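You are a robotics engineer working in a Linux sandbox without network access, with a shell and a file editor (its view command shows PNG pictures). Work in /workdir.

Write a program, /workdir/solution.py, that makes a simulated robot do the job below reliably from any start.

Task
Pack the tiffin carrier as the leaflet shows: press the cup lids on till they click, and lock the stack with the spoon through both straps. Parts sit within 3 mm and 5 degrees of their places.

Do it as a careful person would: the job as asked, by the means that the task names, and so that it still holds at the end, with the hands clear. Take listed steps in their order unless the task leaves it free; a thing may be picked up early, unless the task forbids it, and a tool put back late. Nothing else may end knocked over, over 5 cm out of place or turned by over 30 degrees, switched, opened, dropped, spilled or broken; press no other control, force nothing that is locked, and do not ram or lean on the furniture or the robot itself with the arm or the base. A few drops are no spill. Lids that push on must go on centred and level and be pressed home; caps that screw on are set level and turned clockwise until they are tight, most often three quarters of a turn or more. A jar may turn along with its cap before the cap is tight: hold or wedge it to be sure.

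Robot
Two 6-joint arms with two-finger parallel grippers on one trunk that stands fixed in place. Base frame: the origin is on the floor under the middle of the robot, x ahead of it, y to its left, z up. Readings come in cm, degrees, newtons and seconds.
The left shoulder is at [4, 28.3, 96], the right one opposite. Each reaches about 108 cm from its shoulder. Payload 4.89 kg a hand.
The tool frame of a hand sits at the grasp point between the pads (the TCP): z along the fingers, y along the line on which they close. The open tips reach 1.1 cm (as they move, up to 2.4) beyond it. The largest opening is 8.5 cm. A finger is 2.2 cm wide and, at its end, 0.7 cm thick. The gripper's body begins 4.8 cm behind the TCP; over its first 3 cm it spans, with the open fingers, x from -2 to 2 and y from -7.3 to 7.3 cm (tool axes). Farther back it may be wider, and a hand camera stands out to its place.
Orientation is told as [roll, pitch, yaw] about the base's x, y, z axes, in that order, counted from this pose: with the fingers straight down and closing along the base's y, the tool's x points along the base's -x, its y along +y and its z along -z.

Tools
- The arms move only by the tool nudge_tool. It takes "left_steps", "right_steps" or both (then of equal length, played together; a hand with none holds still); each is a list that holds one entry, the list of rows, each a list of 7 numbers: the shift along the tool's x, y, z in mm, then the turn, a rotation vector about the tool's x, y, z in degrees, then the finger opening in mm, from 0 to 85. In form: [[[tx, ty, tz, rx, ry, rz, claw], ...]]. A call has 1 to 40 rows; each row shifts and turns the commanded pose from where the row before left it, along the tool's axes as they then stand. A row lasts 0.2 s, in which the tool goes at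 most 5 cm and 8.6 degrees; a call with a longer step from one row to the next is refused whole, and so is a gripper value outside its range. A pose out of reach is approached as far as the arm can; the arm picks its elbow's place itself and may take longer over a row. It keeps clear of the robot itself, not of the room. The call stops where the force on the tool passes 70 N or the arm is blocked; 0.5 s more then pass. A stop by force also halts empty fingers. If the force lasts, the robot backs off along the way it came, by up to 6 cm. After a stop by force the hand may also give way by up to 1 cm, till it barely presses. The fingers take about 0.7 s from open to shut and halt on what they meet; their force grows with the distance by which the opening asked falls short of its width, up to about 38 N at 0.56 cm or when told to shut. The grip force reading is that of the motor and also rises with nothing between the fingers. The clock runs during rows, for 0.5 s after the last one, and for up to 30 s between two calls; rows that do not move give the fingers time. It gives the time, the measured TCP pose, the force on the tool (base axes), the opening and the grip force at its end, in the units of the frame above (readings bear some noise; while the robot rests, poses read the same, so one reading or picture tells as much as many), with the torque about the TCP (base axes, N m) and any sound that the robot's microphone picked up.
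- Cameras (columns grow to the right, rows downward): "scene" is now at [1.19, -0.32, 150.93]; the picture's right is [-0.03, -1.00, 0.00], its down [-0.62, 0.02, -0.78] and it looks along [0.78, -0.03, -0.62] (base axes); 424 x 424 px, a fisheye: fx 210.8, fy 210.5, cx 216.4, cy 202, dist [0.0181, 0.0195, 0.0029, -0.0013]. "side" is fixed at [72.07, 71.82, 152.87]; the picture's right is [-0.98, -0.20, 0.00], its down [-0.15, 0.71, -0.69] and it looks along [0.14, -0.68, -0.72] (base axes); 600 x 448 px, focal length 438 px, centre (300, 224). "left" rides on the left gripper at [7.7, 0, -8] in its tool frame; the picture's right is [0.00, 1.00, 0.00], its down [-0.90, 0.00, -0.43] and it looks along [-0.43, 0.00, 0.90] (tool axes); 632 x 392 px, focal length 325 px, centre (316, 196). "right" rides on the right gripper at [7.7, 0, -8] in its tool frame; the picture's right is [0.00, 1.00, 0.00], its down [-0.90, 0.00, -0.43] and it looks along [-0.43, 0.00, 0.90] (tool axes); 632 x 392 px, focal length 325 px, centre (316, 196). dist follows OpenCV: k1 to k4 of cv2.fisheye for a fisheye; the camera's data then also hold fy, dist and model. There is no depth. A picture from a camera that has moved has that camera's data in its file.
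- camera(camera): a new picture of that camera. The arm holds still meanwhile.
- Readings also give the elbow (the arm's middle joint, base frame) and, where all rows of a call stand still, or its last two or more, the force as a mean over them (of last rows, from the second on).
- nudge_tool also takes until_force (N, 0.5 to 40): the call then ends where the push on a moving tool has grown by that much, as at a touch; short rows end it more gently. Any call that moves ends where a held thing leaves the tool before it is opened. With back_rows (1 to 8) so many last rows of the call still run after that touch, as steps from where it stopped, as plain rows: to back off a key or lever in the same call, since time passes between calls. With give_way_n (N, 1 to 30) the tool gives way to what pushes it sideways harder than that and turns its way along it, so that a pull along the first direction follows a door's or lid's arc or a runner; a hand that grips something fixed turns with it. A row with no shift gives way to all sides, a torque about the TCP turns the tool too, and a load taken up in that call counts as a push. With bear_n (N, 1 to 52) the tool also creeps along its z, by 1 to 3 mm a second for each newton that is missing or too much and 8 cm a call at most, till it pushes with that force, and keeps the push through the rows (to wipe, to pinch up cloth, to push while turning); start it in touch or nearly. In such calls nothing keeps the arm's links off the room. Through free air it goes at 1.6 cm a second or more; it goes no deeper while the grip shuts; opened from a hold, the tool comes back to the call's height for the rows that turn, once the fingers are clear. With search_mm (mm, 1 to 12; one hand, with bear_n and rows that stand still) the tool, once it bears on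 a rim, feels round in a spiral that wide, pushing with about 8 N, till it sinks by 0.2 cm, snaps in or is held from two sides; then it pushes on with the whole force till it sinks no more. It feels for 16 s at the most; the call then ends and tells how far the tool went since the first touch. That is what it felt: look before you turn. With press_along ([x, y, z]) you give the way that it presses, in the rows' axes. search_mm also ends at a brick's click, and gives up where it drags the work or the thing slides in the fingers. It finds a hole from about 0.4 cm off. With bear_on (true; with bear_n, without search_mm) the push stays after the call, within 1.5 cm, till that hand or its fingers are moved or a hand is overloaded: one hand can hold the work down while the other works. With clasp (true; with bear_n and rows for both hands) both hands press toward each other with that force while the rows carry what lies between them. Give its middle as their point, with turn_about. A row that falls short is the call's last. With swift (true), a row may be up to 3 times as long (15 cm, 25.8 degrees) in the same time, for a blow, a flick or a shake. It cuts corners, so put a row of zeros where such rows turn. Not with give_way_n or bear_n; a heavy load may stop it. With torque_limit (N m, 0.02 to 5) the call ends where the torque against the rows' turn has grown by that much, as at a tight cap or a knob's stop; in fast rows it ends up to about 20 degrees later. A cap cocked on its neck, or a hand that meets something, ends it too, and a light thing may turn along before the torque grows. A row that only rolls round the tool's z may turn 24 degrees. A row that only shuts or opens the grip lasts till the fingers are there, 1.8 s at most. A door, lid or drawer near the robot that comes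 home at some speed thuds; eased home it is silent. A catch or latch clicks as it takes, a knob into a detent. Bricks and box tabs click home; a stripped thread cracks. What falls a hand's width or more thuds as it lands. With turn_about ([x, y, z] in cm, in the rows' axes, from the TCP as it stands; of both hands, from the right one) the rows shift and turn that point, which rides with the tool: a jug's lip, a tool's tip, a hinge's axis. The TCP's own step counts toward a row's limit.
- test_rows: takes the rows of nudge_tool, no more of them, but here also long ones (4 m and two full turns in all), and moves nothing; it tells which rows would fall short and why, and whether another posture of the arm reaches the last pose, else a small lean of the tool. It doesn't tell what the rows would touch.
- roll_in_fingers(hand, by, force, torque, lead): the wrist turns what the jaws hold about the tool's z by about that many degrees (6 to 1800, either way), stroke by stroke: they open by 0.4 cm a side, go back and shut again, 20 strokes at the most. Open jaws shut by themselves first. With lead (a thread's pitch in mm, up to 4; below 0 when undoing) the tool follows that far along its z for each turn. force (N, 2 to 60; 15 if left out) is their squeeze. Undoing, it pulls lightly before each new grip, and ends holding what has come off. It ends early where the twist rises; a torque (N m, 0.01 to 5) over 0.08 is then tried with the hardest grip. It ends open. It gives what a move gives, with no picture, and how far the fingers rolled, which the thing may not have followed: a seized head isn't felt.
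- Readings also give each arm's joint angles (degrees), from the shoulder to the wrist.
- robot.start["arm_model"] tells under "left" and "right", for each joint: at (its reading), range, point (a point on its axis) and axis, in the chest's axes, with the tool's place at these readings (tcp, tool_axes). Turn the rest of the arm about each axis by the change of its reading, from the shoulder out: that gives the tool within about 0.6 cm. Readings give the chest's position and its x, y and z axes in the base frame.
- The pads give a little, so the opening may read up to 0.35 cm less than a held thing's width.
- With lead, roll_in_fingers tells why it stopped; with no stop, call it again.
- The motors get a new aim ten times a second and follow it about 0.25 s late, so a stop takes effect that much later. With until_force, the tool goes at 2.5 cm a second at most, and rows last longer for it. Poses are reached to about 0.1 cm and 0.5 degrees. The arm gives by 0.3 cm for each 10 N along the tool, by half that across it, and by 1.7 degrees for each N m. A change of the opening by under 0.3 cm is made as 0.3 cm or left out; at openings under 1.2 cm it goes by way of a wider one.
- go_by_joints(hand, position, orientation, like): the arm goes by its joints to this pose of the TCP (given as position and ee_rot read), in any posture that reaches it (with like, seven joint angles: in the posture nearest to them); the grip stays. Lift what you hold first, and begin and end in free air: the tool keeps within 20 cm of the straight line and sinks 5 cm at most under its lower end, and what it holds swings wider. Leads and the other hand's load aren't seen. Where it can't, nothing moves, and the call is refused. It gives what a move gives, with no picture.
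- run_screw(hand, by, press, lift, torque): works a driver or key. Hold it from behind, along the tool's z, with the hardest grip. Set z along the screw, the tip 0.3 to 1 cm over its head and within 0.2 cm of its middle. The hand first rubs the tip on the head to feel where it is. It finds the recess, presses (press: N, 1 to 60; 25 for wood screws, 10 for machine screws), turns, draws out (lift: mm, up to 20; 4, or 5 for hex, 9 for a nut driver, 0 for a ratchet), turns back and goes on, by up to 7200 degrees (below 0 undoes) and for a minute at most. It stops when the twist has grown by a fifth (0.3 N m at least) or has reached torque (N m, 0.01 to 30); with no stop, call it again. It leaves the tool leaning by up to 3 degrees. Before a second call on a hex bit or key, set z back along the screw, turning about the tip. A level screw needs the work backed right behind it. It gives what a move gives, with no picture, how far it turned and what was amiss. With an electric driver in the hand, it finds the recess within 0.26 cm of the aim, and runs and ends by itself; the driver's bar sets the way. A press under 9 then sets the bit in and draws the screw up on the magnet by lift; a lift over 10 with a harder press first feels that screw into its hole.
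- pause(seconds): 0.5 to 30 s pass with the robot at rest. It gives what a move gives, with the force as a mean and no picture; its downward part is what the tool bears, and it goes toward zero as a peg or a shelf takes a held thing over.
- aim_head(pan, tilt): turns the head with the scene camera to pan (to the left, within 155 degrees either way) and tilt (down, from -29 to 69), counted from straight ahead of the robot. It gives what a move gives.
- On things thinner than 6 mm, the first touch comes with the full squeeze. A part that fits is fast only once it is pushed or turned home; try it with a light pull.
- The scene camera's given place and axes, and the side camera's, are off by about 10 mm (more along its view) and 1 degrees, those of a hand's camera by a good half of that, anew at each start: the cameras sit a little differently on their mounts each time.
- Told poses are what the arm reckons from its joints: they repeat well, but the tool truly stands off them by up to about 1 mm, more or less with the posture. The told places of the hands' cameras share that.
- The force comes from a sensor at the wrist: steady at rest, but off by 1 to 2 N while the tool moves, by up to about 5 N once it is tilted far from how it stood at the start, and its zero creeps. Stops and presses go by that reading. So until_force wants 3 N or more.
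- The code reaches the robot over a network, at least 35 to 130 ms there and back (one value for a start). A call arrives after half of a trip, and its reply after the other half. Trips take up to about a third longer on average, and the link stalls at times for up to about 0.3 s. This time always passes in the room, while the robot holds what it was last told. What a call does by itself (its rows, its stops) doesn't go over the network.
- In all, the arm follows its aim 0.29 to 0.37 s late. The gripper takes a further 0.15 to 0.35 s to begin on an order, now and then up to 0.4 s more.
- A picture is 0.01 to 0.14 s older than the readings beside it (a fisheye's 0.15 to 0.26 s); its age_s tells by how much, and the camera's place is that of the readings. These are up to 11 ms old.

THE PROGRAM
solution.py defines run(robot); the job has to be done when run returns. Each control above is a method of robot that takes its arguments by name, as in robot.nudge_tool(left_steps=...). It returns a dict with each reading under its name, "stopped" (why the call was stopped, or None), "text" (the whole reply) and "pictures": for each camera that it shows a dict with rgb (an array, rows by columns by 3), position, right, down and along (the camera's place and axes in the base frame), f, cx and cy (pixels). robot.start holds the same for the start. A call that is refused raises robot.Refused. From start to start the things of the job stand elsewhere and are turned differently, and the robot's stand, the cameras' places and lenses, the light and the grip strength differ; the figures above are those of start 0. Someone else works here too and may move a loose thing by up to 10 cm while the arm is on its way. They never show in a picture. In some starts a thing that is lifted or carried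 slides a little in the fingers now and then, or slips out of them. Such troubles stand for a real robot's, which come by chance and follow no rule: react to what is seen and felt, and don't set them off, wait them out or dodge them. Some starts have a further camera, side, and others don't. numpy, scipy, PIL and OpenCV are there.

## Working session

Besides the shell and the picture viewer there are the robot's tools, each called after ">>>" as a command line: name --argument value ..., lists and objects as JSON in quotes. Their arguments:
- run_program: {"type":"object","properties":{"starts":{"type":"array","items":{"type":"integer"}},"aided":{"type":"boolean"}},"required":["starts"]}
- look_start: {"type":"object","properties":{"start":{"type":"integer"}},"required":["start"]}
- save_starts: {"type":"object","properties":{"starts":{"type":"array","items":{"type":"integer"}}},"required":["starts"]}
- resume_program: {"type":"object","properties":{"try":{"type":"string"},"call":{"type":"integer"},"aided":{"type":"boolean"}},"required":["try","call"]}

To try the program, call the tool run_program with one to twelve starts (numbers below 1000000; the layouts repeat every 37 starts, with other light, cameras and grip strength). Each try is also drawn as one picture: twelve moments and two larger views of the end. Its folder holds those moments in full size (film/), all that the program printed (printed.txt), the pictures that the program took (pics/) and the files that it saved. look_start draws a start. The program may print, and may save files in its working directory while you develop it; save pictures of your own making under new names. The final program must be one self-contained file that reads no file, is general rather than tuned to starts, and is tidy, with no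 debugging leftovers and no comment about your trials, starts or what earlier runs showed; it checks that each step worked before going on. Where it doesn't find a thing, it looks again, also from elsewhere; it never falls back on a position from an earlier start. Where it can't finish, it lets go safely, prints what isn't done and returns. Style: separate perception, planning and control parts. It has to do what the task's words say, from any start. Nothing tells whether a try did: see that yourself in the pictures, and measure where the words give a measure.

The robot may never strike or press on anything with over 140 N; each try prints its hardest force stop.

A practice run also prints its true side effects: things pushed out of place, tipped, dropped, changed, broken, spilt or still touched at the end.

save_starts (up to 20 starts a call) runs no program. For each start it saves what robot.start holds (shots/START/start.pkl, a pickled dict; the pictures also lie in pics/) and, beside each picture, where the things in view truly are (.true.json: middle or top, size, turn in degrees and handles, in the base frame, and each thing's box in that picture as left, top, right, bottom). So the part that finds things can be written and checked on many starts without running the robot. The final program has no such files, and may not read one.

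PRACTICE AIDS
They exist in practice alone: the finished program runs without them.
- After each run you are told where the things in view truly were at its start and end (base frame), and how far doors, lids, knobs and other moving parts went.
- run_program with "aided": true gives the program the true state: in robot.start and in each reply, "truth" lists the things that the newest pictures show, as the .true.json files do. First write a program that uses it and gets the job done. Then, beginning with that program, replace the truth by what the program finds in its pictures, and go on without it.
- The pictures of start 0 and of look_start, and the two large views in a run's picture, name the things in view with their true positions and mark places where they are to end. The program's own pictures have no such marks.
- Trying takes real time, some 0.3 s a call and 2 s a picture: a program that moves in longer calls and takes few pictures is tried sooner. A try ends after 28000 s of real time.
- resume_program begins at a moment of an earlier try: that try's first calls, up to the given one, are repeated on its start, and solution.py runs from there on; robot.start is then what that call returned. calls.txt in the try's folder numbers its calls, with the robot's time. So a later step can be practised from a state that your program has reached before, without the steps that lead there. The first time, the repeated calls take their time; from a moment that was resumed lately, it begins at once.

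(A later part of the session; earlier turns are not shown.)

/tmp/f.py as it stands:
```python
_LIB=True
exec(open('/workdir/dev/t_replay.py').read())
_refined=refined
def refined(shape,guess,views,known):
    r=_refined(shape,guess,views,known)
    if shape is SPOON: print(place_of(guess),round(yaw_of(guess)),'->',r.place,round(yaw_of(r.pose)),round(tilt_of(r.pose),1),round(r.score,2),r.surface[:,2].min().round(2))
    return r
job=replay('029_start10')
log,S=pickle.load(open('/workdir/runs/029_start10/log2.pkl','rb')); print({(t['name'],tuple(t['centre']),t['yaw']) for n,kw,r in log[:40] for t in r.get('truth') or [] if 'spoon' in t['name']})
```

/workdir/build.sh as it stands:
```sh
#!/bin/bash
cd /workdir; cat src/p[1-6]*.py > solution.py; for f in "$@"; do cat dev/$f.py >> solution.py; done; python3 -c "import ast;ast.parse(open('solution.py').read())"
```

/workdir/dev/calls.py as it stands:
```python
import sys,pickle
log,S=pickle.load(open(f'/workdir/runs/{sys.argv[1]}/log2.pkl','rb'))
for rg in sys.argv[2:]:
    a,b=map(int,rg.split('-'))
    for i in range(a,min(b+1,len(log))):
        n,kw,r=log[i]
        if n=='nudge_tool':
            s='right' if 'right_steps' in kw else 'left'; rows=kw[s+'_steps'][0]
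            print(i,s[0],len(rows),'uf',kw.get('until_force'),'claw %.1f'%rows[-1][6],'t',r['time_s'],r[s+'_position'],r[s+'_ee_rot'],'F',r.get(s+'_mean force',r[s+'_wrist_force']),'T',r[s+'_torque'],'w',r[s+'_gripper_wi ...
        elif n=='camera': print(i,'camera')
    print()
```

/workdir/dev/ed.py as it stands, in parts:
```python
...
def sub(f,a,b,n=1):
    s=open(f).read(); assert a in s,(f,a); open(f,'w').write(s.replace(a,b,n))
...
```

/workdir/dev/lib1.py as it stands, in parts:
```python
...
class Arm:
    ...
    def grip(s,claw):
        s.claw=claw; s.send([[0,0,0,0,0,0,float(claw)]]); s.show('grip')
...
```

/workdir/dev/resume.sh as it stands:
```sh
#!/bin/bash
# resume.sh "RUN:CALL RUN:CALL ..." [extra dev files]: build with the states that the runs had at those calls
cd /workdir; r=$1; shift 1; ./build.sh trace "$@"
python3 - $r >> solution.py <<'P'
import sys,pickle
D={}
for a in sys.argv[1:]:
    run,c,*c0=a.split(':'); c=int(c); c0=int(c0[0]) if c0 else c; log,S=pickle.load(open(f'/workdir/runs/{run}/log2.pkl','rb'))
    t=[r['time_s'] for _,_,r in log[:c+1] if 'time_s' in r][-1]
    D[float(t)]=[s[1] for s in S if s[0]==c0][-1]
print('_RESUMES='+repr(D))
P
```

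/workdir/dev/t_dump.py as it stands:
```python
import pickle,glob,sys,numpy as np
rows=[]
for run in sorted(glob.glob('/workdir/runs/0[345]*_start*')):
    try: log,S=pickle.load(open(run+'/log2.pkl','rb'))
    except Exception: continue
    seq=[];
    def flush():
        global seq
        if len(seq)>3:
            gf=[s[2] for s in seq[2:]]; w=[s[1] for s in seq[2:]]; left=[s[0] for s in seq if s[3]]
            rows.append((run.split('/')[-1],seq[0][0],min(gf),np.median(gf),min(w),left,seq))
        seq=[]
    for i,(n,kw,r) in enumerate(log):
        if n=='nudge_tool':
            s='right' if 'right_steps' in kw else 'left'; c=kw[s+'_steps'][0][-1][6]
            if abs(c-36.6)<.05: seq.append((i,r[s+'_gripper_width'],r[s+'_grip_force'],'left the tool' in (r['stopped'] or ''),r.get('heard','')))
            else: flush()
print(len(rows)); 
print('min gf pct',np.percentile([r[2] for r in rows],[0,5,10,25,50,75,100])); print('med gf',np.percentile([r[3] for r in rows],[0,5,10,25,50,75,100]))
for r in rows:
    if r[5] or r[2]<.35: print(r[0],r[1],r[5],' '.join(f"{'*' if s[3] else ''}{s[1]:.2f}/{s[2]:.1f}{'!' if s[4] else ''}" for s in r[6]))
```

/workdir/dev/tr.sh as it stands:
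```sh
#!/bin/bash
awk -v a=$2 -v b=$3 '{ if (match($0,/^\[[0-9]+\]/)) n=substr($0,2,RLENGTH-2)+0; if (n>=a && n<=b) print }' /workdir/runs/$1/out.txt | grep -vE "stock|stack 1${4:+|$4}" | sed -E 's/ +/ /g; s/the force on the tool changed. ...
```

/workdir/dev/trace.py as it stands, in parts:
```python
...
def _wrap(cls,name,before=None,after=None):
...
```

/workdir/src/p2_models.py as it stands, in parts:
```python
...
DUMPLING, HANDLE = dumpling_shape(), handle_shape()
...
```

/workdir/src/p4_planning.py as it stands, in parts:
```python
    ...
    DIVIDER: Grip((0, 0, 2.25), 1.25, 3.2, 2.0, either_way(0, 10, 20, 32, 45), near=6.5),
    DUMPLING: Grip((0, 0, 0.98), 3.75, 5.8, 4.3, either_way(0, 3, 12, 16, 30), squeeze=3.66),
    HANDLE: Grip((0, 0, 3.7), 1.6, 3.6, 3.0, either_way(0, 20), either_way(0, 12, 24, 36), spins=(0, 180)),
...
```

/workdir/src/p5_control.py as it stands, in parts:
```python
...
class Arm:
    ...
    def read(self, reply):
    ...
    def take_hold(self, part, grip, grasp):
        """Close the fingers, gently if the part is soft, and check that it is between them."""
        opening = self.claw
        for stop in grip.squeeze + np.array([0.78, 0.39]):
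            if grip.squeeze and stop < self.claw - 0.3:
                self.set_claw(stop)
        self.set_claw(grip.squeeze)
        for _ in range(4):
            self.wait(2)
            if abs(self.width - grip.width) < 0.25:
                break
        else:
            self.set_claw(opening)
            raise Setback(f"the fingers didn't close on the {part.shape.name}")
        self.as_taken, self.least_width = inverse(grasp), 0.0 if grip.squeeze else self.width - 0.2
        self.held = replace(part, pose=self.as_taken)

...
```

```bash
cd /workdir; dev/tr.sh 061_start122 55 260 | grep -v "follow 2" | cut -c1-120 | head -60
```

```text
[57] lowered 5.09 miss [-0.01 -0.01 5.09] F [0.05 1.23 1.98] w 1.27
[59] held divider s0.57 tilt 2.5/3 err [ 0.48 0.05 -0.07] yaw 0.3 moved [-0.04 0.02 -0. 0. 0. 2.68]
[62] lowered 5.25 miss [ 0.04 -0.01 5.25] F [1.33 1.68 5.26] w 1.27
[64] held divider s0.69 tilt 2.5/3 err [ 0.23 -0.03 -0.06] yaw 0.5 moved [-0.06 -0. -0.08 0.5 2.47 -0.81]
[67] lowered 5.29 miss [-0.02 0.03 5.29] F [-0.2 1.4 1.9] w 1.27
[69] held divider s0.61 tilt 0.9/2 err [ 0.28 0.04 -0.13] yaw 2.2 moved [-0.02 0.01 -0. 0. 0. -1.46]
[72] lowered 5.06 miss [ 0.01 -0.01 5.06] F [0.18 1.05 2.45] w 1.27
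[74] held divider s0.69 tilt 3.5/4 err [ 0.14 -0.02 -0.06] yaw -0.7 moved [-0.1 -0. -0.08 1.3 3.08 1.99]
[77] lowered 5.42 miss [ 0.01 -0.02 5.42] F [0.1 1.8 1.8] w 1.27
[79] held divider s0.64 tilt 0.5/0 err [ 0.19 -0. -0.04] yaw -0.5 moved [-0.01 -0.01 -0. 0. -0. -0.62]
Setback: the divider won't go down.
[85] held divider s0.71 tilt 0.3/0 err [ 0.13 -0.08 -0.02] yaw -0.2 moved [ 0.02 -0.03 -0. 0. -0. 0.35]
[88] lowered -0.11 miss [ 0. 0.02 -0.11] F [0.4 1.7 2. ] w 1.27
[99] stack 3 stack s0.45 tilt 0.0/0 err [ 0.2 -0.04 0.15] yaw -0.6
[99] look over [88.56 3.58 73.9 ] []
[111] now missing [] divider s0.46 tilt 0.0/0 err [0.08 0.06 0. ] yaw -0.4
[111] look over [68.37 -3.11 91.03] []
[124] now missing [] divider s0.46 tilt 0.0/0 err [0.08 0.06 0. ] yaw -0.4
[124] PICK divider [88.47 3.72 74. ] left slant 10 merit 1.38 t=121 sim=1148
[139] held divider s0.56 tilt 0.1/1 err [ 0.07 0.01 -0.06] yaw -0.4 moved [ 0.03 0.01 -0. -0. -0. -0.24]
[142] held divider s0.57 tilt 0.4/0 err [ 0.07 0.04 -0.06] yaw 0.1 moved [-0.02 0. -0. 0. -0. -0.02]
[142] stack 2 stack s0.49 tilt 0.0/0 err [ 0.16 -0.01 0.19] yaw -0.6
[147] lowered -0.05 miss [-0.01 0.02 -0.05] F [0. 0.5 0.8] w 1.27
[158] stack 3 stack s0.45 tilt 0.0/0 err [ 0.19 -0.03 0.17] yaw -0.5
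[158] SEAT divider s0.56 off [-0.07 -0. 0.03] tilt 0.6 yaw -0.2 misfit 0.24 true [0.06 0.09 0. ] 0
[158] PICK dumpling [ 80.9 -20.91 75.6 ] right slant 12 merit 0.36 t=153 sim=1230
[175] held dumpling s0.50 tilt 0.3/0 err [ 0.04 -0.02 0.09] moved [ 0. -0. -0. -0. 0. 0.]
[179] held dumpling s0.46 tilt 0.3/0 err [ 0.03 0.01 -0.02] moved [-0. -0. -0. 0. -0. 0.]
[179] stack 2 stack s0.50 tilt 0.0/0 err [ 0.09 -0.08 0.14] yaw -0.6
[182] lowered 0.02 miss [-0. -0.03 0.02] F [0.13 0.07 0.82] w 3.67
[192] stack 3 stack s0.48 tilt 0.0/0 err [0.13 0.01 0.16] yaw -0.7
[192] SEAT divider s0.53 off [-0.04 -0.09 -0.02] tilt 1.6 yaw 0.2 misfit 0.35 true [0.06 0.09 0. ] 0
[192] SEAT dumpling 1 s0.58 off [ 0.02 -0.02 -0. ] tilt 0.0 yaw -0.0 misfit 0.08 true [ 0.1 0.05 -0.1 ] 0
[192] PICK dumpling [ 80.9 -27.72 75.6 ] right slant 12 merit 0.40 t=183 sim=1308
[207] held dumpling s0.46 tilt 0.1/0 err [0.05 0. 0.16] moved [ 0. 0. 0. 0. -0. 0.]
[211] held dumpling s0.55 tilt 0.3/0 err [0.03 0.02 0.1 ] moved [-0. 0. -0. 0. -0. 0.]
[211] stack 2 stack s0.49 tilt 0.0/0 err [ 0.13 -0.06 0.11] yaw -0.6
[214] lowered 0.04 miss [0.01 0. 0.04] F [-0.66 0.62 1.46] w 3.67
[224] stack 3 stack s0.48 tilt 0.0/0 err [ 0.13 -0. 0.13] yaw -0.7
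[224] SEAT divider s0.55 off [-0.02 -0.1 0.02] tilt 1.4 yaw 0.2 misfit 0.34 true [0.06 0.09 0. ] 0
[224] SEAT dumpling 1 s0.57 off [ 0.01 -0.04 -0. ] tilt 0.0 yaw -0.0 misfit 0.13 true [ 0.1 0.05 -0.1 ] 0
[224] SEAT dumpling 2 s0.52 off [ 0.06 -0.03 -0. ] tilt 0.0 yaw -0.0 misfit 0.21 true [ 0.12 0.15 -0.1 ] 0
[224] PICK dumpling [ 89.57 -45.93 75.6 ] right slant 3 merit 0.30 t=215 sim=1382
[239] held dumpling s0.61 tilt 0.2/0 err [-0.08 -0.03 0.08] moved [-0. 0. 0. -0. 0. -0.]
[242] held dumpling s0.57 tilt 0.4/0 err [-0.06 0.05 0.06] moved [-0. 0. -0. 0. -0. 0.]
[242] stack 2 stack s0.50 tilt 0.0/0 err [ 0.14 -0.04 0.14] yaw -0.7
[245] lowered 0.02 miss [-0.05 0. 0.02] F [-0.17 0.31 -0.39] w 3.77
[255] stack 3 stack s0.49 tilt 0.0/0 err [0.12 0. 0.15] yaw -0.7
[255] SEAT divider s0.55 off [-0.05 -0.09 -0.01] tilt 1.4 yaw 0.1 misfit 0.34 true [-0.04 0.1 0. ] 0
[255] SEAT dumpling 1 s0.57 off [-0. -0.02 -0. ] tilt 0.0 yaw -0.0 misfit 0.08 true [ 0.1 0.05 -0.1 ] 0
[255] SEAT dumpling 2 s0.57 off [ 0.04 -0.03 -0. ] tilt 0.0 yaw -0.0 misfit 0.17 true [ 0.12 0.15 -0.1 ] 0
[255] SEAT dumpling 3 s0.56 off [-0.04 0.06 -0. ] tilt 0.0 yaw -0.0 misfit 0.23 true [-0.01 0.2 -0.1 ] 0
Stopped: dev stop. Not done: flatbread tin, cover, handle, spoon
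[258] END t=245 cpu=30 sim=1461
```

```bash
cd /workdir; grep -n "PICK dumpling" runs/056_start112/out.txt; cat > dev/dropd.py <<'E'
_DR=[0]
def _dropd(j,r,m,arm,*a):
    if arm.held and arm.held.shape is DUMPLING:
        _DR[0]+=1
        if _DR[0] in (1,3):
            for c in (45.,36.6): j.robot.nudge_tool(**{arm.side+'_steps':[[[0,0,0,0,0,0,c]]*3]})
_wrap(Job,'enter',after=_dropd)
_MAXSTOCK=7
E
dev/resume.sh "056_start112:385" stop4 dropd
```

```text
130:[385] PICK dumpling [ 28.86 -65.16  75.6 ] right slant 12 merit 0.36 t=580 sim=887
142:[417] PICK dumpling [ 50.5 -63.5  75.6] right slant 12 merit 0.40 t=621 sim=955
154:[448] PICK dumpling [ 45.74 -68.32  75.6 ] right slant 3 merit 0.30 t=661 sim=1022
```

>>> resume_program --try "056_start112" --call 385 --aided true

```text
start 112: the program ran to its end; ended at 1226 s after 177 calls; force stops 0; side effects: none; picture: runs/062_start112/film.png
truly, at the start (base frame, cm): tiffin frame middle [65.8, -54.6, 83.2], turned 169.0 degrees; deep tiffin tin middle [66.8, -28.7, 78.6], turned 26.0 degrees; tiffin cover middle [83.6, -18.1, 76.6], turned 40.0 degrees; flatbread tin middle [97.4, -27.7, 77.4], turned -8.0 degrees; relish cup middle [31.3, -80.8, 77.1], turned -134.0 degrees; tiffin divider middle [36.8, -87.8, 77.4], turned -126.0 degrees; fried dumpling middle [50.5, -63.5, 77.4], turned 45.0 degrees; relish cup middle [34.1, -58.9, 77.1], turned 45.0 degrees; deep tiffin tin middle [81.8, -40.1, 78.6], turned 40.0 degrees; fried dumpling middle [45.8, -68.3, 77.4], turned 85.0 degrees; tiffin handle middle [51.4, -72.0, 79.1], turned -135.0 degrees; relish cup middle [25.7, -75.4, 77.1], turned -65.0 degrees; fried dumpling middle [28.9, -65.1, 77.4], turned -151.0 degrees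; locking spoon middle [53.1, -78.6, 76.7], turned -135.0 degrees; relish cup lid middle [45.1, -58.8, 76.7], turned 45.0 degrees; relish cup lid middle [39.6, -64.3, 76.7], turned 45.0 degrees
truly, at the end (base frame, cm): tiffin frame middle [55.2, -43.9, 83.2], turned -134.0 degrees; deep tiffin tin middle [55.3, -43.9, 77.4], turned 59.0 degrees; tiffin cover middle [83.6, -18.1, 76.6], turned 40.0 degrees; flatbread tin middle [55.2, -44.0, 87.2], turned 55.0 degrees; relish cup middle [57.5, -46.0, 76.4], turned -107.0 degrees; tiffin divider middle [55.5, -42.7, 82.2], turned -14.0 degrees; fried dumpling middle [58.4, -43.0, 82.2], turned 137.0 degrees; relish cup middle [56.0, -40.9, 76.4], turned -3.0 degrees; deep tiffin tin middle [55.2, -43.9, 82.9], turned 65.0 degrees; fried dumpling middle [52.8, -41.7, 82.2], turned 90.0 degrees; tiffin handle middle [51.4, -72.0, 79.1], turned -135.0 degrees; relish cup middle [52.2, -44.8, 76.4], turned 31.0 degrees; fried dumpling middle [54.5, -47.1, 82.2], turned -8.0 degrees; locking spoon middle [53.1, -78.6, 76.7], turned -135.0 degrees; relish cup lid middle [57.5, -46.0, 78.6], turned 142.0 degrees; relish cup lid middle [56.0, -40.9, 78.6], turned -12.0 degrees
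Setback: the dumpling slipped out of the fingers.
Setback: the dumpling slipped out of the fingers.
Stopped: dev stop. Not done: cover, handle, spoon
```

```bash
cd /workdir; dev/tr.sh 062_start112 0 260 | grep -v "follow 2" | cut -c1-120 | head -40
```

```text
[6] stack 3 stack s0.55 tilt 0.0/0 err [-0. -0. 0.18] yaw 0.1
[6] SEAT divider s0.63 off [0.08 0.01 0. ] tilt 0.7 yaw 0.2 misfit 0.26 true [ 0.03 -0.01 0. ] 0
[6] PICK dumpling [ 28.86 -65.16 75.6 ] right slant 12 merit 0.36 t=6 sim=897
[15] REPLY stopped in row 1 (right hand): the held thing left the tool; the commanded pose is now the measured one 
[21] held dumpling s0.48 tilt 0.4/1 err [ 0.02 0.01 -0. ] moved [-0. -0. 0. -0. -0. -0.]
Setback: the dumpling slipped out of the fingers.
[39] stack 3 stack s0.55 tilt 0.0/0 err [ 0.02 -0. 0.2 ] yaw 0.2
[39] SEAT divider s0.61 off [ 0.06 -0.01 0.03] tilt 1.0 yaw 0.1 misfit 0.26 true [ 0.03 -0.01 0. ] 0
[39] look over [ 54.57 -46.6 87.5 ] ['dumpling']
[50] now missing ['dumpling'] flatbread tin s0.61 tilt 0.0/0 err [ 0.08 -0.07 0. ]
[50] look over [ 28.87 -65.21 75.6 ] ['dumpling']
[60] now missing ['dumpling'] flatbread tin s0.61 tilt 0.0/0 err [ 0.08 -0.07 0. ]
[60] PICK dumpling [ 50.5 -63.5 75.6] right slant 12 merit 0.40 t=52 sim=993
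[74] held dumpling s0.50 tilt 0.3/0 err [-0.03 -0.02 0.01] moved [ 0. -0. -0. -0. -0. -0.]
[78] held dumpling s0.52 tilt 0.3/1 err [ 0.02 -0.05 0.01] moved [ 0. 0. 0. -0. -0. -0.]
[78] stack 2 stack s0.53 tilt 0.0/0 err [-0.02 -0.02 0.15] yaw 0.3
[81] lowered 0.04 miss [0.01 0.02 0.04] F [-0.27 0.93 0.46] w 3.72
[91] stack 3 stack s0.56 tilt 0.0/0 err [ 0.01 -0. 0.22] yaw 0.2
[91] SEAT divider s0.58 off [0.07 0. 0.05] tilt 0.6 yaw 0.2 misfit 0.24 true [ 0.03 -0.01 0. ] 0
[91] SEAT dumpling 1 s0.50 off [-0.03 0.04 -0. ] tilt 0.0 yaw 0.0 misfit 0.16 true [-0.07 0.07 -0.1 ] 0
[91] SEAT dumpling 2 s0.53 off [-0.05 -0.04 -0. ] tilt 0.0 yaw 0.0 misfit 0.21 true [-0.08 -0.04 -0.1 ] 0
[91] PICK dumpling [ 45.74 -68.32 75.6 ] right slant 3 merit 0.30 t=83 sim=1064
[101] REPLY stopped in row 2 (right hand): the held thing left the tool; the commanded pose is now the measured one 
[106] held dumpling s0.55 tilt 0.3/1 err [-0. -0.02 -0. ] moved [ 0. -0. 0. -0. 0. 0.]
Setback: the dumpling slipped out of the fingers.
[123] stack 3 stack s0.56 tilt 0.0/0 err [0.02 0.01 0.19] yaw 0.0
[123] SEAT divider s0.59 off [ 0.08 -0.01 0.03] tilt 0.4 yaw 0.3 misfit 0.26 true [ 0.03 -0.01 0. ] 0
[123] SEAT dumpling 1 s0.50 off [-0.05 0.04 -0. ] tilt 0.0 yaw 0.0 misfit 0.20 true [-0.07 0.07 -0.1 ] 0
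[123] SEAT dumpling 2 s0.52 off [-0.04 -0.05 -0. ] tilt 0.0 yaw 0.0 misfit 0.22 true [-0.08 -0.04 -0.1 ] 0
[123] look over [ 53.03 -41.66 87.38] ['dumpling']
[134] now missing ['dumpling'] flatbread tin s0.61 tilt 0.0/0 err [ 0.08 -0.07 0. ]
[134] look over [ 45.73 -68.31 75.6 ] ['dumpling']
[144] now missing ['dumpling'] flatbread tin s0.61 tilt 0.0/0 err [ 0.08 -0.07 0. ]
[144] PICK flatbread tin [ 97.48 -27.77 75.6 ] right slant 0 merit 1.60 t=120 sim=1157
[157] held flatbread tin s0.53 tilt 0.1/1 err [-0.01 0.03 0.01] moved [-0.03 0.04 -0. -0. 0. 0.26]
[160] held flatbread tin s0.55 tilt 0.2/1 err [0.02 0.04 0.06] moved [ 0. -0. -0. 0. 0. -0.]
[160] stack 2 stack s0.56 tilt 0.0/0 err [ 0.01 -0.01 0.19] yaw 0.0
[163] lowered 0.04 miss [ 0.02 -0.03 0.04] F [-0.4 0.3 -1.2] w 0.36
[174] stack 3 stack s0.48 tilt 0.0/0 err [ 0.01 -0.01 0.25] yaw 0.0
[174] SEAT flatbread tin s0.66 off [0.07 0.05 0.18] tilt 0.5 yaw 0.0 misfit 0.46 true [0.07 0.07 0. ] 0
```

```bash
cd /workdir; for r in 12-16 66-70 97-102; do python3 dev/calls.py 062_start112 $r | sed -E 's/\[[-0-9., ]*\] \[[-0-9., ]*\] F/F/; s/T \[[-0-9., ]*\]//' | cut -c1-110; done; for r in 165-170 197-202 229-234; do python3 dev/calls.py 061_start122 $r | sed -E 's/\[[-0-9., ]*\] \[[-0-9., ]*\] F/F/; s/T \[[-0-9., ]*\]//' | cut -c1-110; done
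```

```text
12 r 9 uf 6.0 claw 58.0 t 912.2 F [-0.58, 0.44, 0.55]  w 5.79 gf 0.0  
13 r 1 uf None claw 44.4 t 913.7 F [-0.74, 0.51, 0.57]  w 4.48 gf 0.0  
14 r 1 uf None claw 40.5 t 914.8 F [-0.75, 0.51, 0.54]  w 4.08 gf 0.0  
15 r 1 uf None claw 36.6 t 916.6 F [-0.56, 0.53, 1.18]  w 3.69 gf 1.5 in row 1 (right hand): the held thing le
16 r 2 uf None claw 36.6 t 917.7 F [-0.4, 0.52, 0.56]  w 3.72 gf 1.2  

66 r 10 uf 6.0 claw 58.0 t 1010.8 F [-0.3, 0.78, 0.11]  w 5.83 gf 0.0  
67 r 1 uf None claw 44.4 t 1012.1 F [0.01, 0.66, 0.17]  w 4.45 gf 0.1  
68 r 1 uf None claw 40.5 t 1013.5 F [0.04, 0.66, 0.17]  w 4.05 gf 0.0  
69 r 1 uf None claw 36.6 t 1014.9 F [-0.09, 0.74, 0.79]  w 3.72 gf 1.6  
70 r 2 uf None claw 36.6 t 1016.0 F [-0.08, 0.7, 1.16]  w 3.72 gf 1.4  

97 r 10 uf 6.0 claw 58.0 t 1078.7 F [-0.53, 0.34, 0.64]  w 5.79 gf 0.1  
98 r 1 uf None claw 44.4 t 1080.0 F [-0.56, 0.36, 0.76]  w 4.41 gf 0.0  
99 r 1 uf None claw 40.5 t 1081.4 F [-0.6, 0.34, 0.75]  w 4.12 gf 0.0  
100 r 1 uf None claw 36.6 t 1082.5 F [-0.76, 0.5, 1.98]  w 3.44 gf 22.9  
101 r 2 uf None claw 36.6 t 1083.2 F [-0.52, 0.33, 1.76]  w 3.72 gf 0.2 in row 2 (right hand): the held thing 
102 r 10 uf 9.0 claw 36.6 t 1085.9 F [-0.44, 0.38, -0.67]  w 3.72 gf 0.7  

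165 camera
166 r 9 uf 6.0 claw 58.0 t 1250.9 F [-0.32, 0.24, 1.9]  w 5.83 gf 0.0  
167 r 1 uf None claw 44.4 t 1252.3 F [-0.33, 0.22, 1.93]  w 4.44 gf 0.0  
168 r 1 uf None claw 40.5 t 1253.9 F [-0.32, 0.19, 1.89]  w 4.03 gf 0.1  
169 r 1 uf None claw 36.6 t 1255.6 F [-0.42, 0.15, 2.24]  w 3.72 gf 1.6  
170 r 2 uf None claw 36.6 t 1256.8 F [-0.42, 0.11, 2.57]  w 3.67 gf 1.1  

197 camera
198 r 10 uf 6.0 claw 58.0 t 1324.2 F [-0.08, -0.06, 1.71]  w 5.81 gf 0.0  
199 r 1 uf None claw 44.4 t 1325.6 F [-0.11, -0.07, 1.74]  w 4.49 gf 0.0  
200 r 1 uf None claw 40.5 t 1327.0 F [-0.1, -0.09, 1.74]  w 4.08 gf 0.1  
201 r 1 uf None claw 36.6 t 1329.5 F [-0.16, -0.14, 2.01]  w 3.72 gf 1.0  
202 r 2 uf None claw 36.6 t 1330.7 F [-0.11, -0.2, 2.08]  w 3.72 gf 1.1  

229 camera
230 r 9 uf 6.0 claw 58.0 t 1397.1 F [-0.34, 0.85, 0.25]  w 5.81 gf 0.0  
231 r 1 uf None claw 44.4 t 1398.5 F [-0.35, 0.86, 0.24]  w 4.49 gf 0.0  
232 r 1 uf None claw 40.5 t 1399.6 F [-0.34, 0.82, 0.22]  w 4.08 gf 0.1  
233 r 1 uf None claw 36.6 t 1401.0 F [-0.37, 0.79, 0.5]  w 3.77 gf 0.6  
234 r 2 uf None claw 36.6 t 1402.2 F [-0.33, 0.77, 0.83]  w 3.77 gf 0.6  
```

```bash
cd /workdir; cat > solution.py <<'E'
def run(robot):
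    def send(*claws):
        r=robot.nudge_tool(right_steps=[[[0,0,0,0,0,0,10*c] for c in claws]])
        out.append(f"{r['right_gripper_width']:.2f}/{r['right_grip_force']:.1f}{'*' if r['stopped'] else ''}")
        return r['right_gripper_width']
    for k in range(26):
        out=[]
        for _ in range(4):
            send(4.4); out.pop()
            if 4.015<send(4.01)<4.07: break
        send(3.68); send(3.68,3.68)
        print(k,' '.join(out))
        send(5.8 if k%2==0 else 4.6)
E
```

```text
(no output)
```

>>> resume_program --try "056_start112" --call 391

```text
start 112: the program ran to its end; ended at 1205 s after 232 calls; force stops 0; side effects: none; picture: runs/063_start112/film.png
truly, at the start (base frame, cm): tiffin frame middle [65.8, -54.6, 83.2], turned 169.0 degrees; deep tiffin tin middle [66.8, -28.7, 78.6], turned 26.0 degrees; tiffin cover middle [83.6, -18.1, 76.6], turned 40.0 degrees; flatbread tin middle [97.4, -27.7, 77.4], turned -8.0 degrees; relish cup middle [31.3, -80.8, 77.1], turned -134.0 degrees; tiffin divider middle [36.8, -87.8, 77.4], turned -126.0 degrees; fried dumpling middle [50.5, -63.5, 77.4], turned 45.0 degrees; relish cup middle [34.1, -58.9, 77.1], turned 45.0 degrees; deep tiffin tin middle [81.8, -40.1, 78.6], turned 40.0 degrees; fried dumpling middle [45.8, -68.3, 77.4], turned 85.0 degrees; tiffin handle middle [51.4, -72.0, 79.1], turned -135.0 degrees; relish cup middle [25.7, -75.4, 77.1], turned -65.0 degrees; fried dumpling middle [28.9, -65.1, 77.4], turned -151.0 degrees; locking spoon middle [53.1, -78.6, 76.7], turned -135.0 degrees; relish cup lid middle [45.1, -58.8, 76.7], turned 45.0 degrees; relish cup lid middle [39.6, -64.3, 76.7], turned 45.0 degrees
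truly, at the end (base frame, cm): tiffin frame middle [55.2, -43.9, 83.2], turned -134.0 degrees; deep tiffin tin middle [55.3, -43.9, 77.4], turned 59.0 degrees; tiffin cover middle [83.6, -18.1, 76.6], turned 40.0 degrees; flatbread tin middle [97.4, -27.7, 77.4], turned -8.0 degrees; tiffin divider middle [55.5, -42.6, 82.2], turned -14.0 degrees; fried dumpling middle [50.5, -63.5, 77.4], turned 45.0 degrees; deep tiffin tin middle [55.2, -43.9, 82.9], turned 65.0 degrees; fried dumpling middle [45.8, -68.3, 77.4], turned 85.0 degrees; tiffin handle middle [51.4, -72.0, 79.1], turned -135.0 degrees; fried dumpling middle [28.8, -65.1, 77.4], turned -150.0 degrees; locking spoon middle [53.1, -78.6, 76.7], turned -135.0 degrees; relish board middle [40.8, -71.4, 75.4], turned -135.0 degrees
0 4.01/0.0 4.01/0.1 4.01/0.1 4.01/0.2 3.76/1.6 3.76/0.7
1 4.05/0.0 4.67/0.8* 3.72/0.7
2 4.01/0.0 4.01/0.0 4.01/0.1 4.01/0.2 3.72/0.3 3.72/0.7
3 4.01/0.1 4.01/0.1 4.01/0.0 4.01/0.1 3.72/0.5 3.72/0.6
4 4.05/0.1 3.55/1.4 3.55/1.4
5 4.05/0.1 3.55/0.9 3.55/1.2
6 4.05/0.0 3.55/1.6 3.55/1.0
7 4.05/0.0 3.55/0.9 3.55/2.0
8 4.01/0.0 4.01/0.1 4.01/0.0 4.01/0.1 3.55/1.2 3.55/1.2
9 4.01/0.1 4.01/0.1 4.01/0.0 4.01/0.1 3.72/0.2 3.72/0.0
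10 4.05/0.0 3.76/0.5 3.76/0.4
11 4.05/0.2 3.69/1.3 3.69/0.5
12 4.08/0.0 4.08/0.0 4.08/0.0 4.08/0.0 3.69/0.5 3.69/0.9
13 4.01/0.0 4.01/0.1 4.01/0.0 4.01/0.0 3.72/0.4 3.72/0.9
14 4.01/0.1 4.01/0.1 4.01/0.0 4.01/0.0 3.72/0.9 3.72/0.4
15 4.01/0.0 4.01/0.1 4.01/0.1 4.01/0.0 3.55/1.2 3.55/1.8
16 4.01/0.1 4.01/0.0 4.01/0.1 4.01/0.0 3.72/0.4 3.72/0.1
17 4.05/0.0 3.76/0.4 3.76/0.3
18 4.05/0.0 3.69/0.8 3.69/0.2
19 4.08/0.1 4.08/0.2 4.08/0.0 4.08/0.2 3.69/0.6 3.69/0.3
20 3.95/0.0 3.95/0.1 3.95/0.1 3.95/0.1 3.72/0.8 3.72/0.3
21 4.01/0.0 4.01/0.1 4.01/0.0 4.01/0.1 3.72/0.4 3.72/0.3
22 4.01/0.0 4.01/0.1 4.01/0.0 4.01/0.0 3.51/1.3 3.55/0.7
23 4.01/0.1 4.01/0.1 4.01/0.1 4.01/0.0 3.72/0.5 3.72/0.6
24 4.01/0.0 4.01/0.0 4.01/0.0 4.01/0.0 3.55/1.0 3.55/1.5
25 4.01/0.0 4.01/0.1 4.01/0.1 4.01/0.1 3.72/0.2 3.72/0.6
```

```bash
cd /workdir; cat > /tmp/e.py <<'E'
exec(open('/workdir/dev/ed.py').read())
sub(p5,"np.array([0.78, 0.39])","np.array([0.75, 0.35])")
sub(p4,"squeeze=3.66","squeeze=3.68")
sub(p5,"if abs(self.width - grip.width) < 0.25:","if abs(self.width - grip.width) < 0.27:")
E
python3 /tmp/e.py; sed -i 's/abs(c-36.6)<.05/abs(c-36.7)<.15/' dev/t_dump.py; sed -n 1,54p src/p4_planning.py; sed -n 100,488p src/p4_planning.py
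```

```text
# ======================================================================================
# Planning
# ======================================================================================

@dataclass(eq=False)
class Step:
    """A step of the leaflet. The seat is in the frame's axes, whose x runs through both straps."""
    name: str
    shape: Shape
    seat: np.ndarray
    colour: int = 0  # of a cup: its rank among the three, from green over yellow to red
    cup: "Step" = None  # of a lid: the cup that it closes


def around(radius, angle, height):
    return pose(radius * heading(angle) + height * UP)


FOOTING = Step("frame", FRAME, pose())
CUPS = [Step(f"{name} relish", CUP, around(3.1, angle, 0.95), colour)
        for name, angle, colour in (("green", 90, 0), ("red", 210, 2), ("yellow", 330, 1))]
LIDS = [Step(f"lid of the {cup.name}", LID, cup.seat @ LID_SEAT, cup=cup) for cup in CUPS]
DUMPLINGS = [Step(f"dumpling {n + 1}", DUMPLING, around(3.3, 30 + 120 * n, 6.55)) for n in range(3)]
CROWN = Step("handle", HANDLE, pose(16.55 * UP))
LOCK = Step("spoon", SPOON, pose([2.27, 0, 16.93]))
TIERS = [[FOOTING, Step("first deep tin", DEEP_TIN, pose(0.45 * UP))],
         [*CUPS, *LIDS],
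         [Step("second deep tin", DEEP_TIN, pose(5.95 * UP))],
         [Step("divider", DIVIDER, pose(6.45 * UP)), *DUMPLINGS],
         [Step("flatbread tin", BREAD_TIN, pose(11.45 * UP))],
         [Step("cover", COVER, pose(14.55 * UP))],
         [CROWN],
         [LOCK]]
STEPS = [step for tier in TIERS for step in tier]
SMALL_PARTS = [*[CUP, LID, DUMPLING] * 3, DIVIDER, HANDLE, SPOON]
TINS = [DEEP_TIN, DEEP_TIN, BREAD_TIN, COVER]


@dataclass
class Grip:
    """How a kind of part is held."""
    tips: tuple  # where the fingertips go, in the part's frame
    width: float  # of what lies between the pads
    opening: float  # of the fingers on their way to the part
    release: float  # and on their way from it
    leans: tuple  # of the hand, about the line on which the fingers close
    sways: tuple = (0,)  # of the hand, out of that line
    yaws: tuple = (0,)
    spins: tuple = tuple(range(0, 360, 10))  # turns about the part's axis that give as good a hold
    squeeze: float = 0.0  # the opening that is asked for to hold it
    near: float = 3.5  # the length of the last stretch, which runs along the part's axis
    depth: float = 0.0  # by which the fingers reach past the point given for their tips


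CROSS = [(0, 0), (0, 0.15), (0, -0.15), (0.15, 0), (-0.15, 0)]
SEATINGS = {
    **dict.fromkeys(TINS, Seating(CROSS, 0.3)), LID: Seating(CROSS),
    DIVIDER: Seating([(0, 0), *(r * heading(a)[:2] for r in (0.16, 0.3) for a in (30, 150, 270))], rim=5.5),
    HANDLE: Seating([(x, y) for y in (0, 0.25, -0.25) for x in (0, 0.1, -0.1, 0.2, -0.2)], rim=1.95),
}

# How far short of its seat the spoon is with its tip clear of the carrier, with its tip in the far strap,
# and when fingers on its stem are sure to have met the near strap.
LINED_UP, THROUGH, PAST_TOUCH = 17.5, 2.0, 1.0
# The offsets of its tip, to the side and upward, that are tried in turn where it butts.
AIMS = [(aside, up) for aside in (0, 0.4, -0.4) for up in (0, 0.2, -0.2, 0.4, -0.4, 0.6, -0.6)]
WINDOW_PLAY = 0.15  # by which the stem is over its seat when it is in the middle of a strap's window

WORKING_REACH = 84.0  # from the nearer arm's base to a carrier that a hand can still get into
TIGHT, AMPLE, TRANSIT = -0.1, 1.2, 2.5  # clearances: the least, enough for work, enough for speed


class Scene:
    """Where everything is."""

    def __init__(self, boards):
        self.boards = boards
        self.loose = []
        self.stack = None  # the frame, with the tins that are in it
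        self.packed = {}  # the parts that lie open in the stack, by their step
        self.done = []  # the steps whose parts are covered or fixed for good
        self.askew = []  # those of them whose parts couldn't be brought within the tolerance

    @property
    def table(self):
        """A pose on the table top, midway between the boards, with y from the right one to the left."""
        right, left = (board.place for board in self.boards)
        return level_pose((right + left) / 2, bearing(left - right) - 90)

    @property
    def site(self):
        """The best pose for the frame: at the front of the gap, with its straps to the left and the right."""
        return self.table @ level_pose(-9 * X, -90)

    @property
    def overhead(self):
        """The height above which the carrier isn't met, wherever it stands."""
        return TABLE_HEIGHT + max(FRAME.height, self.stack.shape.height if self.stack else 0) + 1.5

    @property
    def leaflet(self):
        """It stands behind the boards, and behind whatever lies loose."""
        depths = [apply(inverse(self.table), part.place)[0] + 1.5 for part in self.loose]
        return Part(LEAFLET, self.table @ pose(max([BOARD_SIZE / 2, *depths]) * X))

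    def parts(self, without=None):
        everything = [*self.loose, *filter(None, [self.stack]), *self.packed.values()]
        return [part for part in everything if part is not without]

    def shape_for(self, step):
        return CLOSED_CUP if any(other.cup is step for other in self.done) else step.shape

    def waiting(self):
        """The steps whose parts aren't in the stack."""
        return [step for step in STEPS if step not in self.done and step not in self.packed]

    def missing(self):
        """The shapes of the parts that should be lying about but haven't been found."""
        shapes = [self.shape_for(step) for step in self.waiting()]
        for part in self.loose:
            shapes.remove(part.shape.kind)
        return shapes

    def candidates(self, step):
        """The parts that will do for a step, the most convenient first."""
        if step in self.packed:
            return [self.packed[step]]
        parts = [part for part in self.loose if part.shape is self.shape_for(step)]
        if self.shape_for(step) is CUP:
            rank = sum(other.shape is CUP and other.colour < step.colour for other in self.waiting())
            return [sorted(parts, key=lambda cup: cup.redness)[min(rank, len(parts) - 1)]]
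        return sorted(parts, key=lambda part: (tilt_of(part.pose) > 8, apply(inverse(self.table), part.place)[0]))

    def adopt(self, part):
        """Count a loose part as packed if it lies over a seat that is meant for it. Tells whether it does."""
        for step in self.waiting():
            if part.shape is self.shape_for(step) and not step.cup and part in self.candidates(step):
                if norm((part.place - place_of(self.seat_of(step)))[:2]) < 2.5:
                    self.remove(part)
                    self.packed[step] = part
                    return True
        return False

    def seat_of(self, step):
        if step.cup:
            return aligned(self.packed[step.cup].pose, UP) @ LID_SEAT
        return self.stack.pose @ step.seat

    def finish(self, tier):
        """From now on the tier's tin or handle counts as a part of the stack; the rest gets covered."""
        for step, part in self.packed.items():
            if misfit(part, self.seat_of(step)) > 1:
                self.askew.append(step)
            if step.shape.radius > 6:
                self.stack.shape = joined("stack", self.stack.shape, step.shape, step.seat, period=180,
                                          rests=[0], doubts=FRAME.doubts, least_score=FRAME.least_score)
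        self.done += [step for step in tier if step not in self.done]
        self.packed = {}

    def remove(self, part):
        self.loose = [other for other in self.loose if other is not part]
        self.packed = {step: other for step, other in self.packed.items() if other is not part}

    def move_stack(self, seen):
        """Stand the stack where it was seen, the same way round as before, with what lies in it."""
        old, yaw = self.stack.pose, yaw_of(self.stack.pose)
        self.stack.pose = level_pose([*seen.place[:2], TABLE_HEIGHT], yaw + wrapped(yaw_of(seen.pose) - yaw, 180))
        for part in self.packed.values():
            part.pose = self.stack.pose @ inverse(old) @ part.pose

    def in_stack(self, point):
        return self.stack is not None and norm((point - self.stack.place)[:2]) < 7

    def opening_for(self, part):
        """How wide the fingers are on their way to a part. There is little room in the stack."""
        grip = GRIPS[part.shape]
        return grip.release + 0.3 if self.in_stack(part.place) else grip.opening

    def rest_heights(self, part):
        """The heights at which the part can be taken to lie level if it looks nearly so."""
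        if not self.in_stack(part.place):
            return np.add(TABLE_HEIGHT, part.shape.rests)
        return [self.seat_of(DUMPLINGS[0])[2, 3]] * (part.shape is DUMPLING)

    def ground(self, points):
        """The height of the table or of a board under each point."""
        heights = np.full(len(points), TABLE_HEIGHT)
        for board in self.boards:
            local = apply(inverse(board.pose), points)
            heights += BOARD_THICKNESS * (abs(local[:, :2]) < board.shape.surface[:, :2].max(0)).all(1)
        return heights


class Space:
    """The room that one hand has, with what it holds, among the things of the scene."""

    def __init__(self, scene, side, without=None):
        self.scene, self.side = scene, side
        self.points = np.vstack([part.surface for part in (scene.leaflet, *scene.boards, *scene.parts(without))])

    def clearance(self, tool, width, held=None):
        low, high = hand_boxes(round(width, 1))
        local = apply(inverse(tool), self.points)
        local[:, 1] = abs(local[:, 1])
        near = local[((local > low.min(0) - TRANSIT) & (local < high.max(0) + TRANSIT)).all(1)]
        gaps = [signed_length(np.maximum(low[:, None] - near, near - high[:, None])).min(initial=TRANSIT)]
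        balls = posture(self.side, tool).wrist
        tall = self.points[self.points[:, 2] > balls[:, 2].min() - WRIST_RADIUS - TRANSIT]
        gaps.append(norm(tall - balls[:, None]).min(initial=np.inf) - WRIST_RADIUS)
        outermost = np.vstack([apply(tool, hand_corners(round(width, 1))), balls - WRIST_RADIUS * UP])
        if held:
            carried = tool @ held.pose
            local = apply(inverse(carried), self.points)
            near = local[norm(local - held.shape.height / 2 * UP) < held.shape.size + TRANSIT]
            gaps += [solid.distance(near).min(initial=TRANSIT) for solid in held.shape.solids]
            outermost = np.vstack([outermost, apply(carried, held.shape.surface[::3])])
        return min(*gaps, (outermost[:, 2] - self.scene.ground(outermost)).min())

    def least_clearance(self, corners, width, held=None, spacing=1.5, give_up=-np.inf):
        """The clearance along a path, or minus infinity if the arm can't follow it."""
        least, allowed = np.inf, max(posture(self.side, corners[0]).strain + 0.1, 0)
        for tool in reversed(path_through(self.side, corners, spacing, 4 * spacing)):
            if posture(self.side, tool).strain > allowed:
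                return -np.inf
            least = min(least, self.clearance(tool, width, held))
            if least < give_up:
                break
        return least

    def merit(self, way, width):
        """How good a way to or from a part is: clear of things, and away from the arm's limits."""
        arm = posture(self.side, way[0])
        if arm.strain > -0.3:
            return -np.inf
        clearance = self.least_clearance(way, width, give_up=TIGHT)
        if clearance < TIGHT:
            return -np.inf
        return min(clearance, AMPLE) - 0.1 * (arm.roll / 180) ** 2 - 0.02 * max(0, arm.reach - 75)


def path_through(side, corners, stride, turn):
    """Tool poses along straight legs. The hand turns about the vertical, the way its wrist allows."""
    poses = [corners[0]]
    for A, B in zip(corners, corners[1:]):
        a, b = posture(side, A), posture(side, B)
        *_, z, w = Rotation.from_matrix(B[:3, :3] @ A[:3, :3].T).as_quat()
        expected = (b.swing - a.swing) - (b.roll - a.roll)
        twist = expected + wrapped(2 * np.degrees(np.arctan2(z, w)) - expected)
        untwisted = pose(place_of(B), rotation(-twist * UP) @ B[:3, :3])
        tilting = norm(step_of(inverse(A) @ untwisted)[3:])
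        longest = max(norm(place_of(B) - place_of(A)) / stride, np.hypot(twist, tilting) / turn, 1e-3)
        for share in steps(0, 1, 1 / longest)[1:]:
            T = between(A, untwisted, share)
            poses.append(pose(place_of(T), rotation(share * twist * UP) @ T[:3, :3]))
    return poses


def within_reach(side, tool, spare):
    """The pose, drawn toward the arm's base as far as needed to leave this much reach to spare."""
    inward = unit((ARM_BASE[side] - place_of(tool)) * [1, 1, 0])
    for pull in range(40):
        if posture(side, shifted(tool, pull * inward)).reach < LONGEST_REACH - spare:
            break
    return shifted(tool, pull * inward)


def plan_route(space, start, goal, width, held):
    """Corners of a path that goes up, across at the lowest clear height, and down; or None."""
    ends = [place_of(start)[2], place_of(goal)[2]]
    needed = [min(space.clearance(tool, width, held), AMPLE) - 0.3 for tool in (start, goal)]
    for height, spare in itertools.product(max(ends) + np.arange(0, 30, 2.5), (0.2, 4, 10)):
        tops = [within_reach(space.side, shifted(tool, (height - z) * UP) if height > z + 1 else tool, spare)
                for tool, z in zip((start, goal), ends)]
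        legs = (tops, TRANSIT - 0.3), ([start, tops[0]], needed[0]), ([tops[1], goal], needed[1])
        if posture(space.side, tops[1]).strain > 0:
            continue
        if all(space.least_clearance(leg, width, held, 2.0, least) >= least for leg, least in legs):
            return [top for top, end in zip(tops, (start, goal)) if not np.allclose(top, end)] + [goal]
    return None


def plan_view(space, target, distance, roll, width, held):
    """A tool pose from which the camera sees the target, from this distance or a little more."""
    outward = bearing(target - ARM_BASE[space.side])
    hand = pose(axes=FINGERS_DOWN)
    hand = turned(UP, posture(space.side, shifted(hand, target)).swing - roll) @ hand
    changes = itertools.product(range(0, 26, 2), range(-30, 60, 3))
    for farther, swing in sorted(changes, key=lambda change: change[0] + 0.4 * abs(change[1])):
        centred = shifted(hand, -apply(hand @ MOUNT, (distance + farther) * UP))
        tool = pose(target) @ turned(heading(outward - 90), swing) @ centred
        lowest = apply(tool, np.vstack([hand_corners(WIDE_OPEN), *([held.surface] if held else [])]))[:, 2].min()
        arm = posture(space.side, tool)
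        if lowest > space.scene.overhead and arm.reach > SHORTEST_REACH + 6 and arm.strain < -0.5:
            if space.clearance(tool, width, held) >= TRANSIT:
                return tool
    return None


def way_to(scene, shape, target, grasp):
    """Tool poses for a part at the target pose: in free air, near, and at the part."""
    inside, last = scene.in_stack(place_of(target)), GRIPS[shape].near
    rise = max(scene.overhead - place_of(target)[2], last + 1) if inside else last + 5.5
    axis = target[:3, 2] if tilt_of(target) < 60 and shape.kind is shape and not inside else UP
    if shape is LYING_HANDLE:  # one finger reaches through it
        axis = -(target @ grasp)[:3, 2]
    near = shifted(target @ grasp, last * axis)
    if inside and shape.radius > 3:
        outer = shifted(near, (rise - last) * UP)
    else:
        outer = near @ pose((last - rise) / max(abs(near[:3, 2] @ axis), 0.5) * UP)
    return [outer, near, target @ grasp]


def threading_pose(seat, held, short, aside, up):
    """The tool's pose with the held spoon this far short of its seat and its tip aimed this far off.

    The spoon swings about the point that lies in the near strap when the tip is at the far one.
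    """
    span = 12.8
    swing = pose(axes=rotation(np.degrees([0, up, -aside]) / span))
    return seat @ pose([short + TIP + span, 0, WINDOW_PLAY]) @ swing @ pose(-(TIP + span) * X) @ inverse(held.pose)


@dataclass
class Transfer:
    side: str
    grasp: np.ndarray  # the tool in the part's frame
    turn: float  # of the part on its seat, by which it doesn't look any different
    merit: float


def turns_of(shape):
    return range(0, 360, shape.period) if shape.period else GRIPS[shape].spins


def slant_of(grasp):
    return 180 - tilt_of(grasp)


def joint_merit(take, put, grasp):
    """Of a transfer, given the merits of the ways at its two ends."""
    return min(take, put) + 0.2 * (take + put) - 0.01 * slant_of(grasp)


def plan_transfer(scene, sides, part, target, turns=None):
    """The best way for one of the arms to take the part and to put it at the target; or None."""
    for higher in (0, 0.2, 0.4):
        plans = transfers(scene, sides, part, target, turns or turns_of(part.shape), higher)
        if plans:
            return max(plans, key=lambda plan: plan.merit)
    return None


def transfers(scene, sides, part, target, turns, higher):
    """The better ways that can be gone with the part held this much higher than is best."""
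    grip, plans = GRIPS[part.shape], []
    for side in sorted(sides, key=lambda side: norm(part.place - ARM_BASE[side])):
        space = Space(scene, side, without=part)
        for style in sorted(grip.styles(higher), key=slant_of):
            def merits(where, width):
                for spin in grip.spins:
                    yield space.merit(way_to(scene, part.shape, where, turned(UP, spin) @ style), width)

            if any(plan.merit > joint_merit(AMPLE, AMPLE, style) for plan in plans):
                break
            ends = (part.pose, scene.opening_for(part)), (target, grip.release)
            if all(any(merit > -np.inf for merit in merits(*end)) for end in ends):
                takes, puts = (dict(zip(grip.spins, merits(*end))) for end in ends)
                for spin, turn in itertools.product(grip.spins, turns):
                    merit = joint_merit(takes[spin], puts.get((spin + turn) % 360, -np.inf), style)
                    plans.append(Transfer(side, turned(UP, spin) @ style, turn, merit))
        if any(plan.merit > 0 for plan in plans):
            break
    return [plan for plan in plans if plan.merit > -np.inf]


def plan_turn(scene, side, held, target):
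    """The best turn on its seat for a part that is already held; or None."""
    space, grasp = Space(scene, side, without=held), inverse(held.pose)
    merits = {turn: space.merit(way_to(scene, held.shape, target @ turned(UP, turn), grasp),
                                GRIPS[held.shape].release) for turn in turns_of(held.shape)}
    return max((turn for turn in merits if merits[turn] > -np.inf), key=merits.get, default=None)


def plan_righting(scene, sides, part):
    """How to take a fallen part and where to let it go, turned toward upright; or None."""
    grip, opening, spots = GRIPS[part.shape], scene.opening_for(part), free_spots(scene, part, part.pose)
    for side in sorted(sides, key=lambda side: norm(part.place - ARM_BASE[side])):
        space = Space(scene, side, without=part)

        def rated(where, grasp, width):
            return space.merit(way_to(scene, part.shape, where, grasp), width)

        takes = []
        for style in grip.styles(0):
            grasps = [turned(UP, spin) @ style for spin in grip.spins]
            takes.append((style, *max(((rated(part.pose, grasp, opening), grasp) for grasp in grasps),
                                      key=lambda take: take[0])))
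        for swing in RIGHTING[part.shape]:
            tipped, plans = resting(part.shape, turned(Y, swing)), []
            for spot, (style, take, grasp) in itertools.product(spots, takes):
                if take > 0 and tilt_of(tipped @ style) > 110:
                    for target in (spot @ turned(UP, yaw) @ tipped for yaw in range(0, 360, 30)):
                        put = rated(target, style, grip.release)
                        transfer = Transfer(side, grasp, 0, min(take, put) + 0.2 * (take + put))
                        plans += [(transfer, target @ style @ inverse(grasp))] * bool(put > 0)
            if plans:
                return max(plans, key=lambda plan: plan[0].merit)
    return None


def reach_to(point):
    return min(norm((point - base)[:2]) for base in ARM_BASE.values())


def free_spots(scene, part, wished):
    """Level poses for the part on even ground, with room round them and near the wished pose."""
    others, farthest = scene.parts(without=part), np.inf
    if part.shape is FRAME:
        farthest = max(WORKING_REACH, reach_to(place_of(scene.site)) + 1)
    elif scene.stack is None:
        others.append(Part(FRAME, scene.site))
    taken = np.vstack([other.surface[::3, :2] for other in others])
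    rim = (part.shape.radius + 1) * heading(np.arange(0, 360, 30))
    ranked = []
    for spot in apply(scene.table, grid(steps(-9, 9, 1), steps(-44, 44, 1), [0]).reshape(-1, 3)):
        ground = scene.ground(spot + rim)
        room = norm(taken - spot[:2]).min(initial=np.inf) - part.shape.radius
        if np.ptp(ground) == 0 and room > 1 and reach_to(spot) < farthest:
            spot[2] = ground[0]
            ranked.append((min(room, 5) - 0.3 * norm((spot - place_of(wished))[:2]), spot))
    ranked.sort(key=lambda entry: -entry[0])
    return [level_pose(spot, yaw_of(wished)) for _, spot in ranked[:60:5]]


def misfit(part, seat):
    """How far a part is off its seat, as a share of what is allowed."""
    error = inverse(seat) @ part.pose
    yaw = abs(wrapped(yaw_of(error), part.shape.period)) if part.shape.period else 0
    raised = abs(apply(error, part.shape.surface) - part.shape.surface)[:, 2].max()
    return max(norm(place_of(error)[:2]) / 0.3, raised / 0.5, tilt_of(error) / 5, yaw / 5)
```

```bash
cd /workdir; rm -rf src_063; cp -r src src_063; ./build.sh trace
```

```text
(no output)
```

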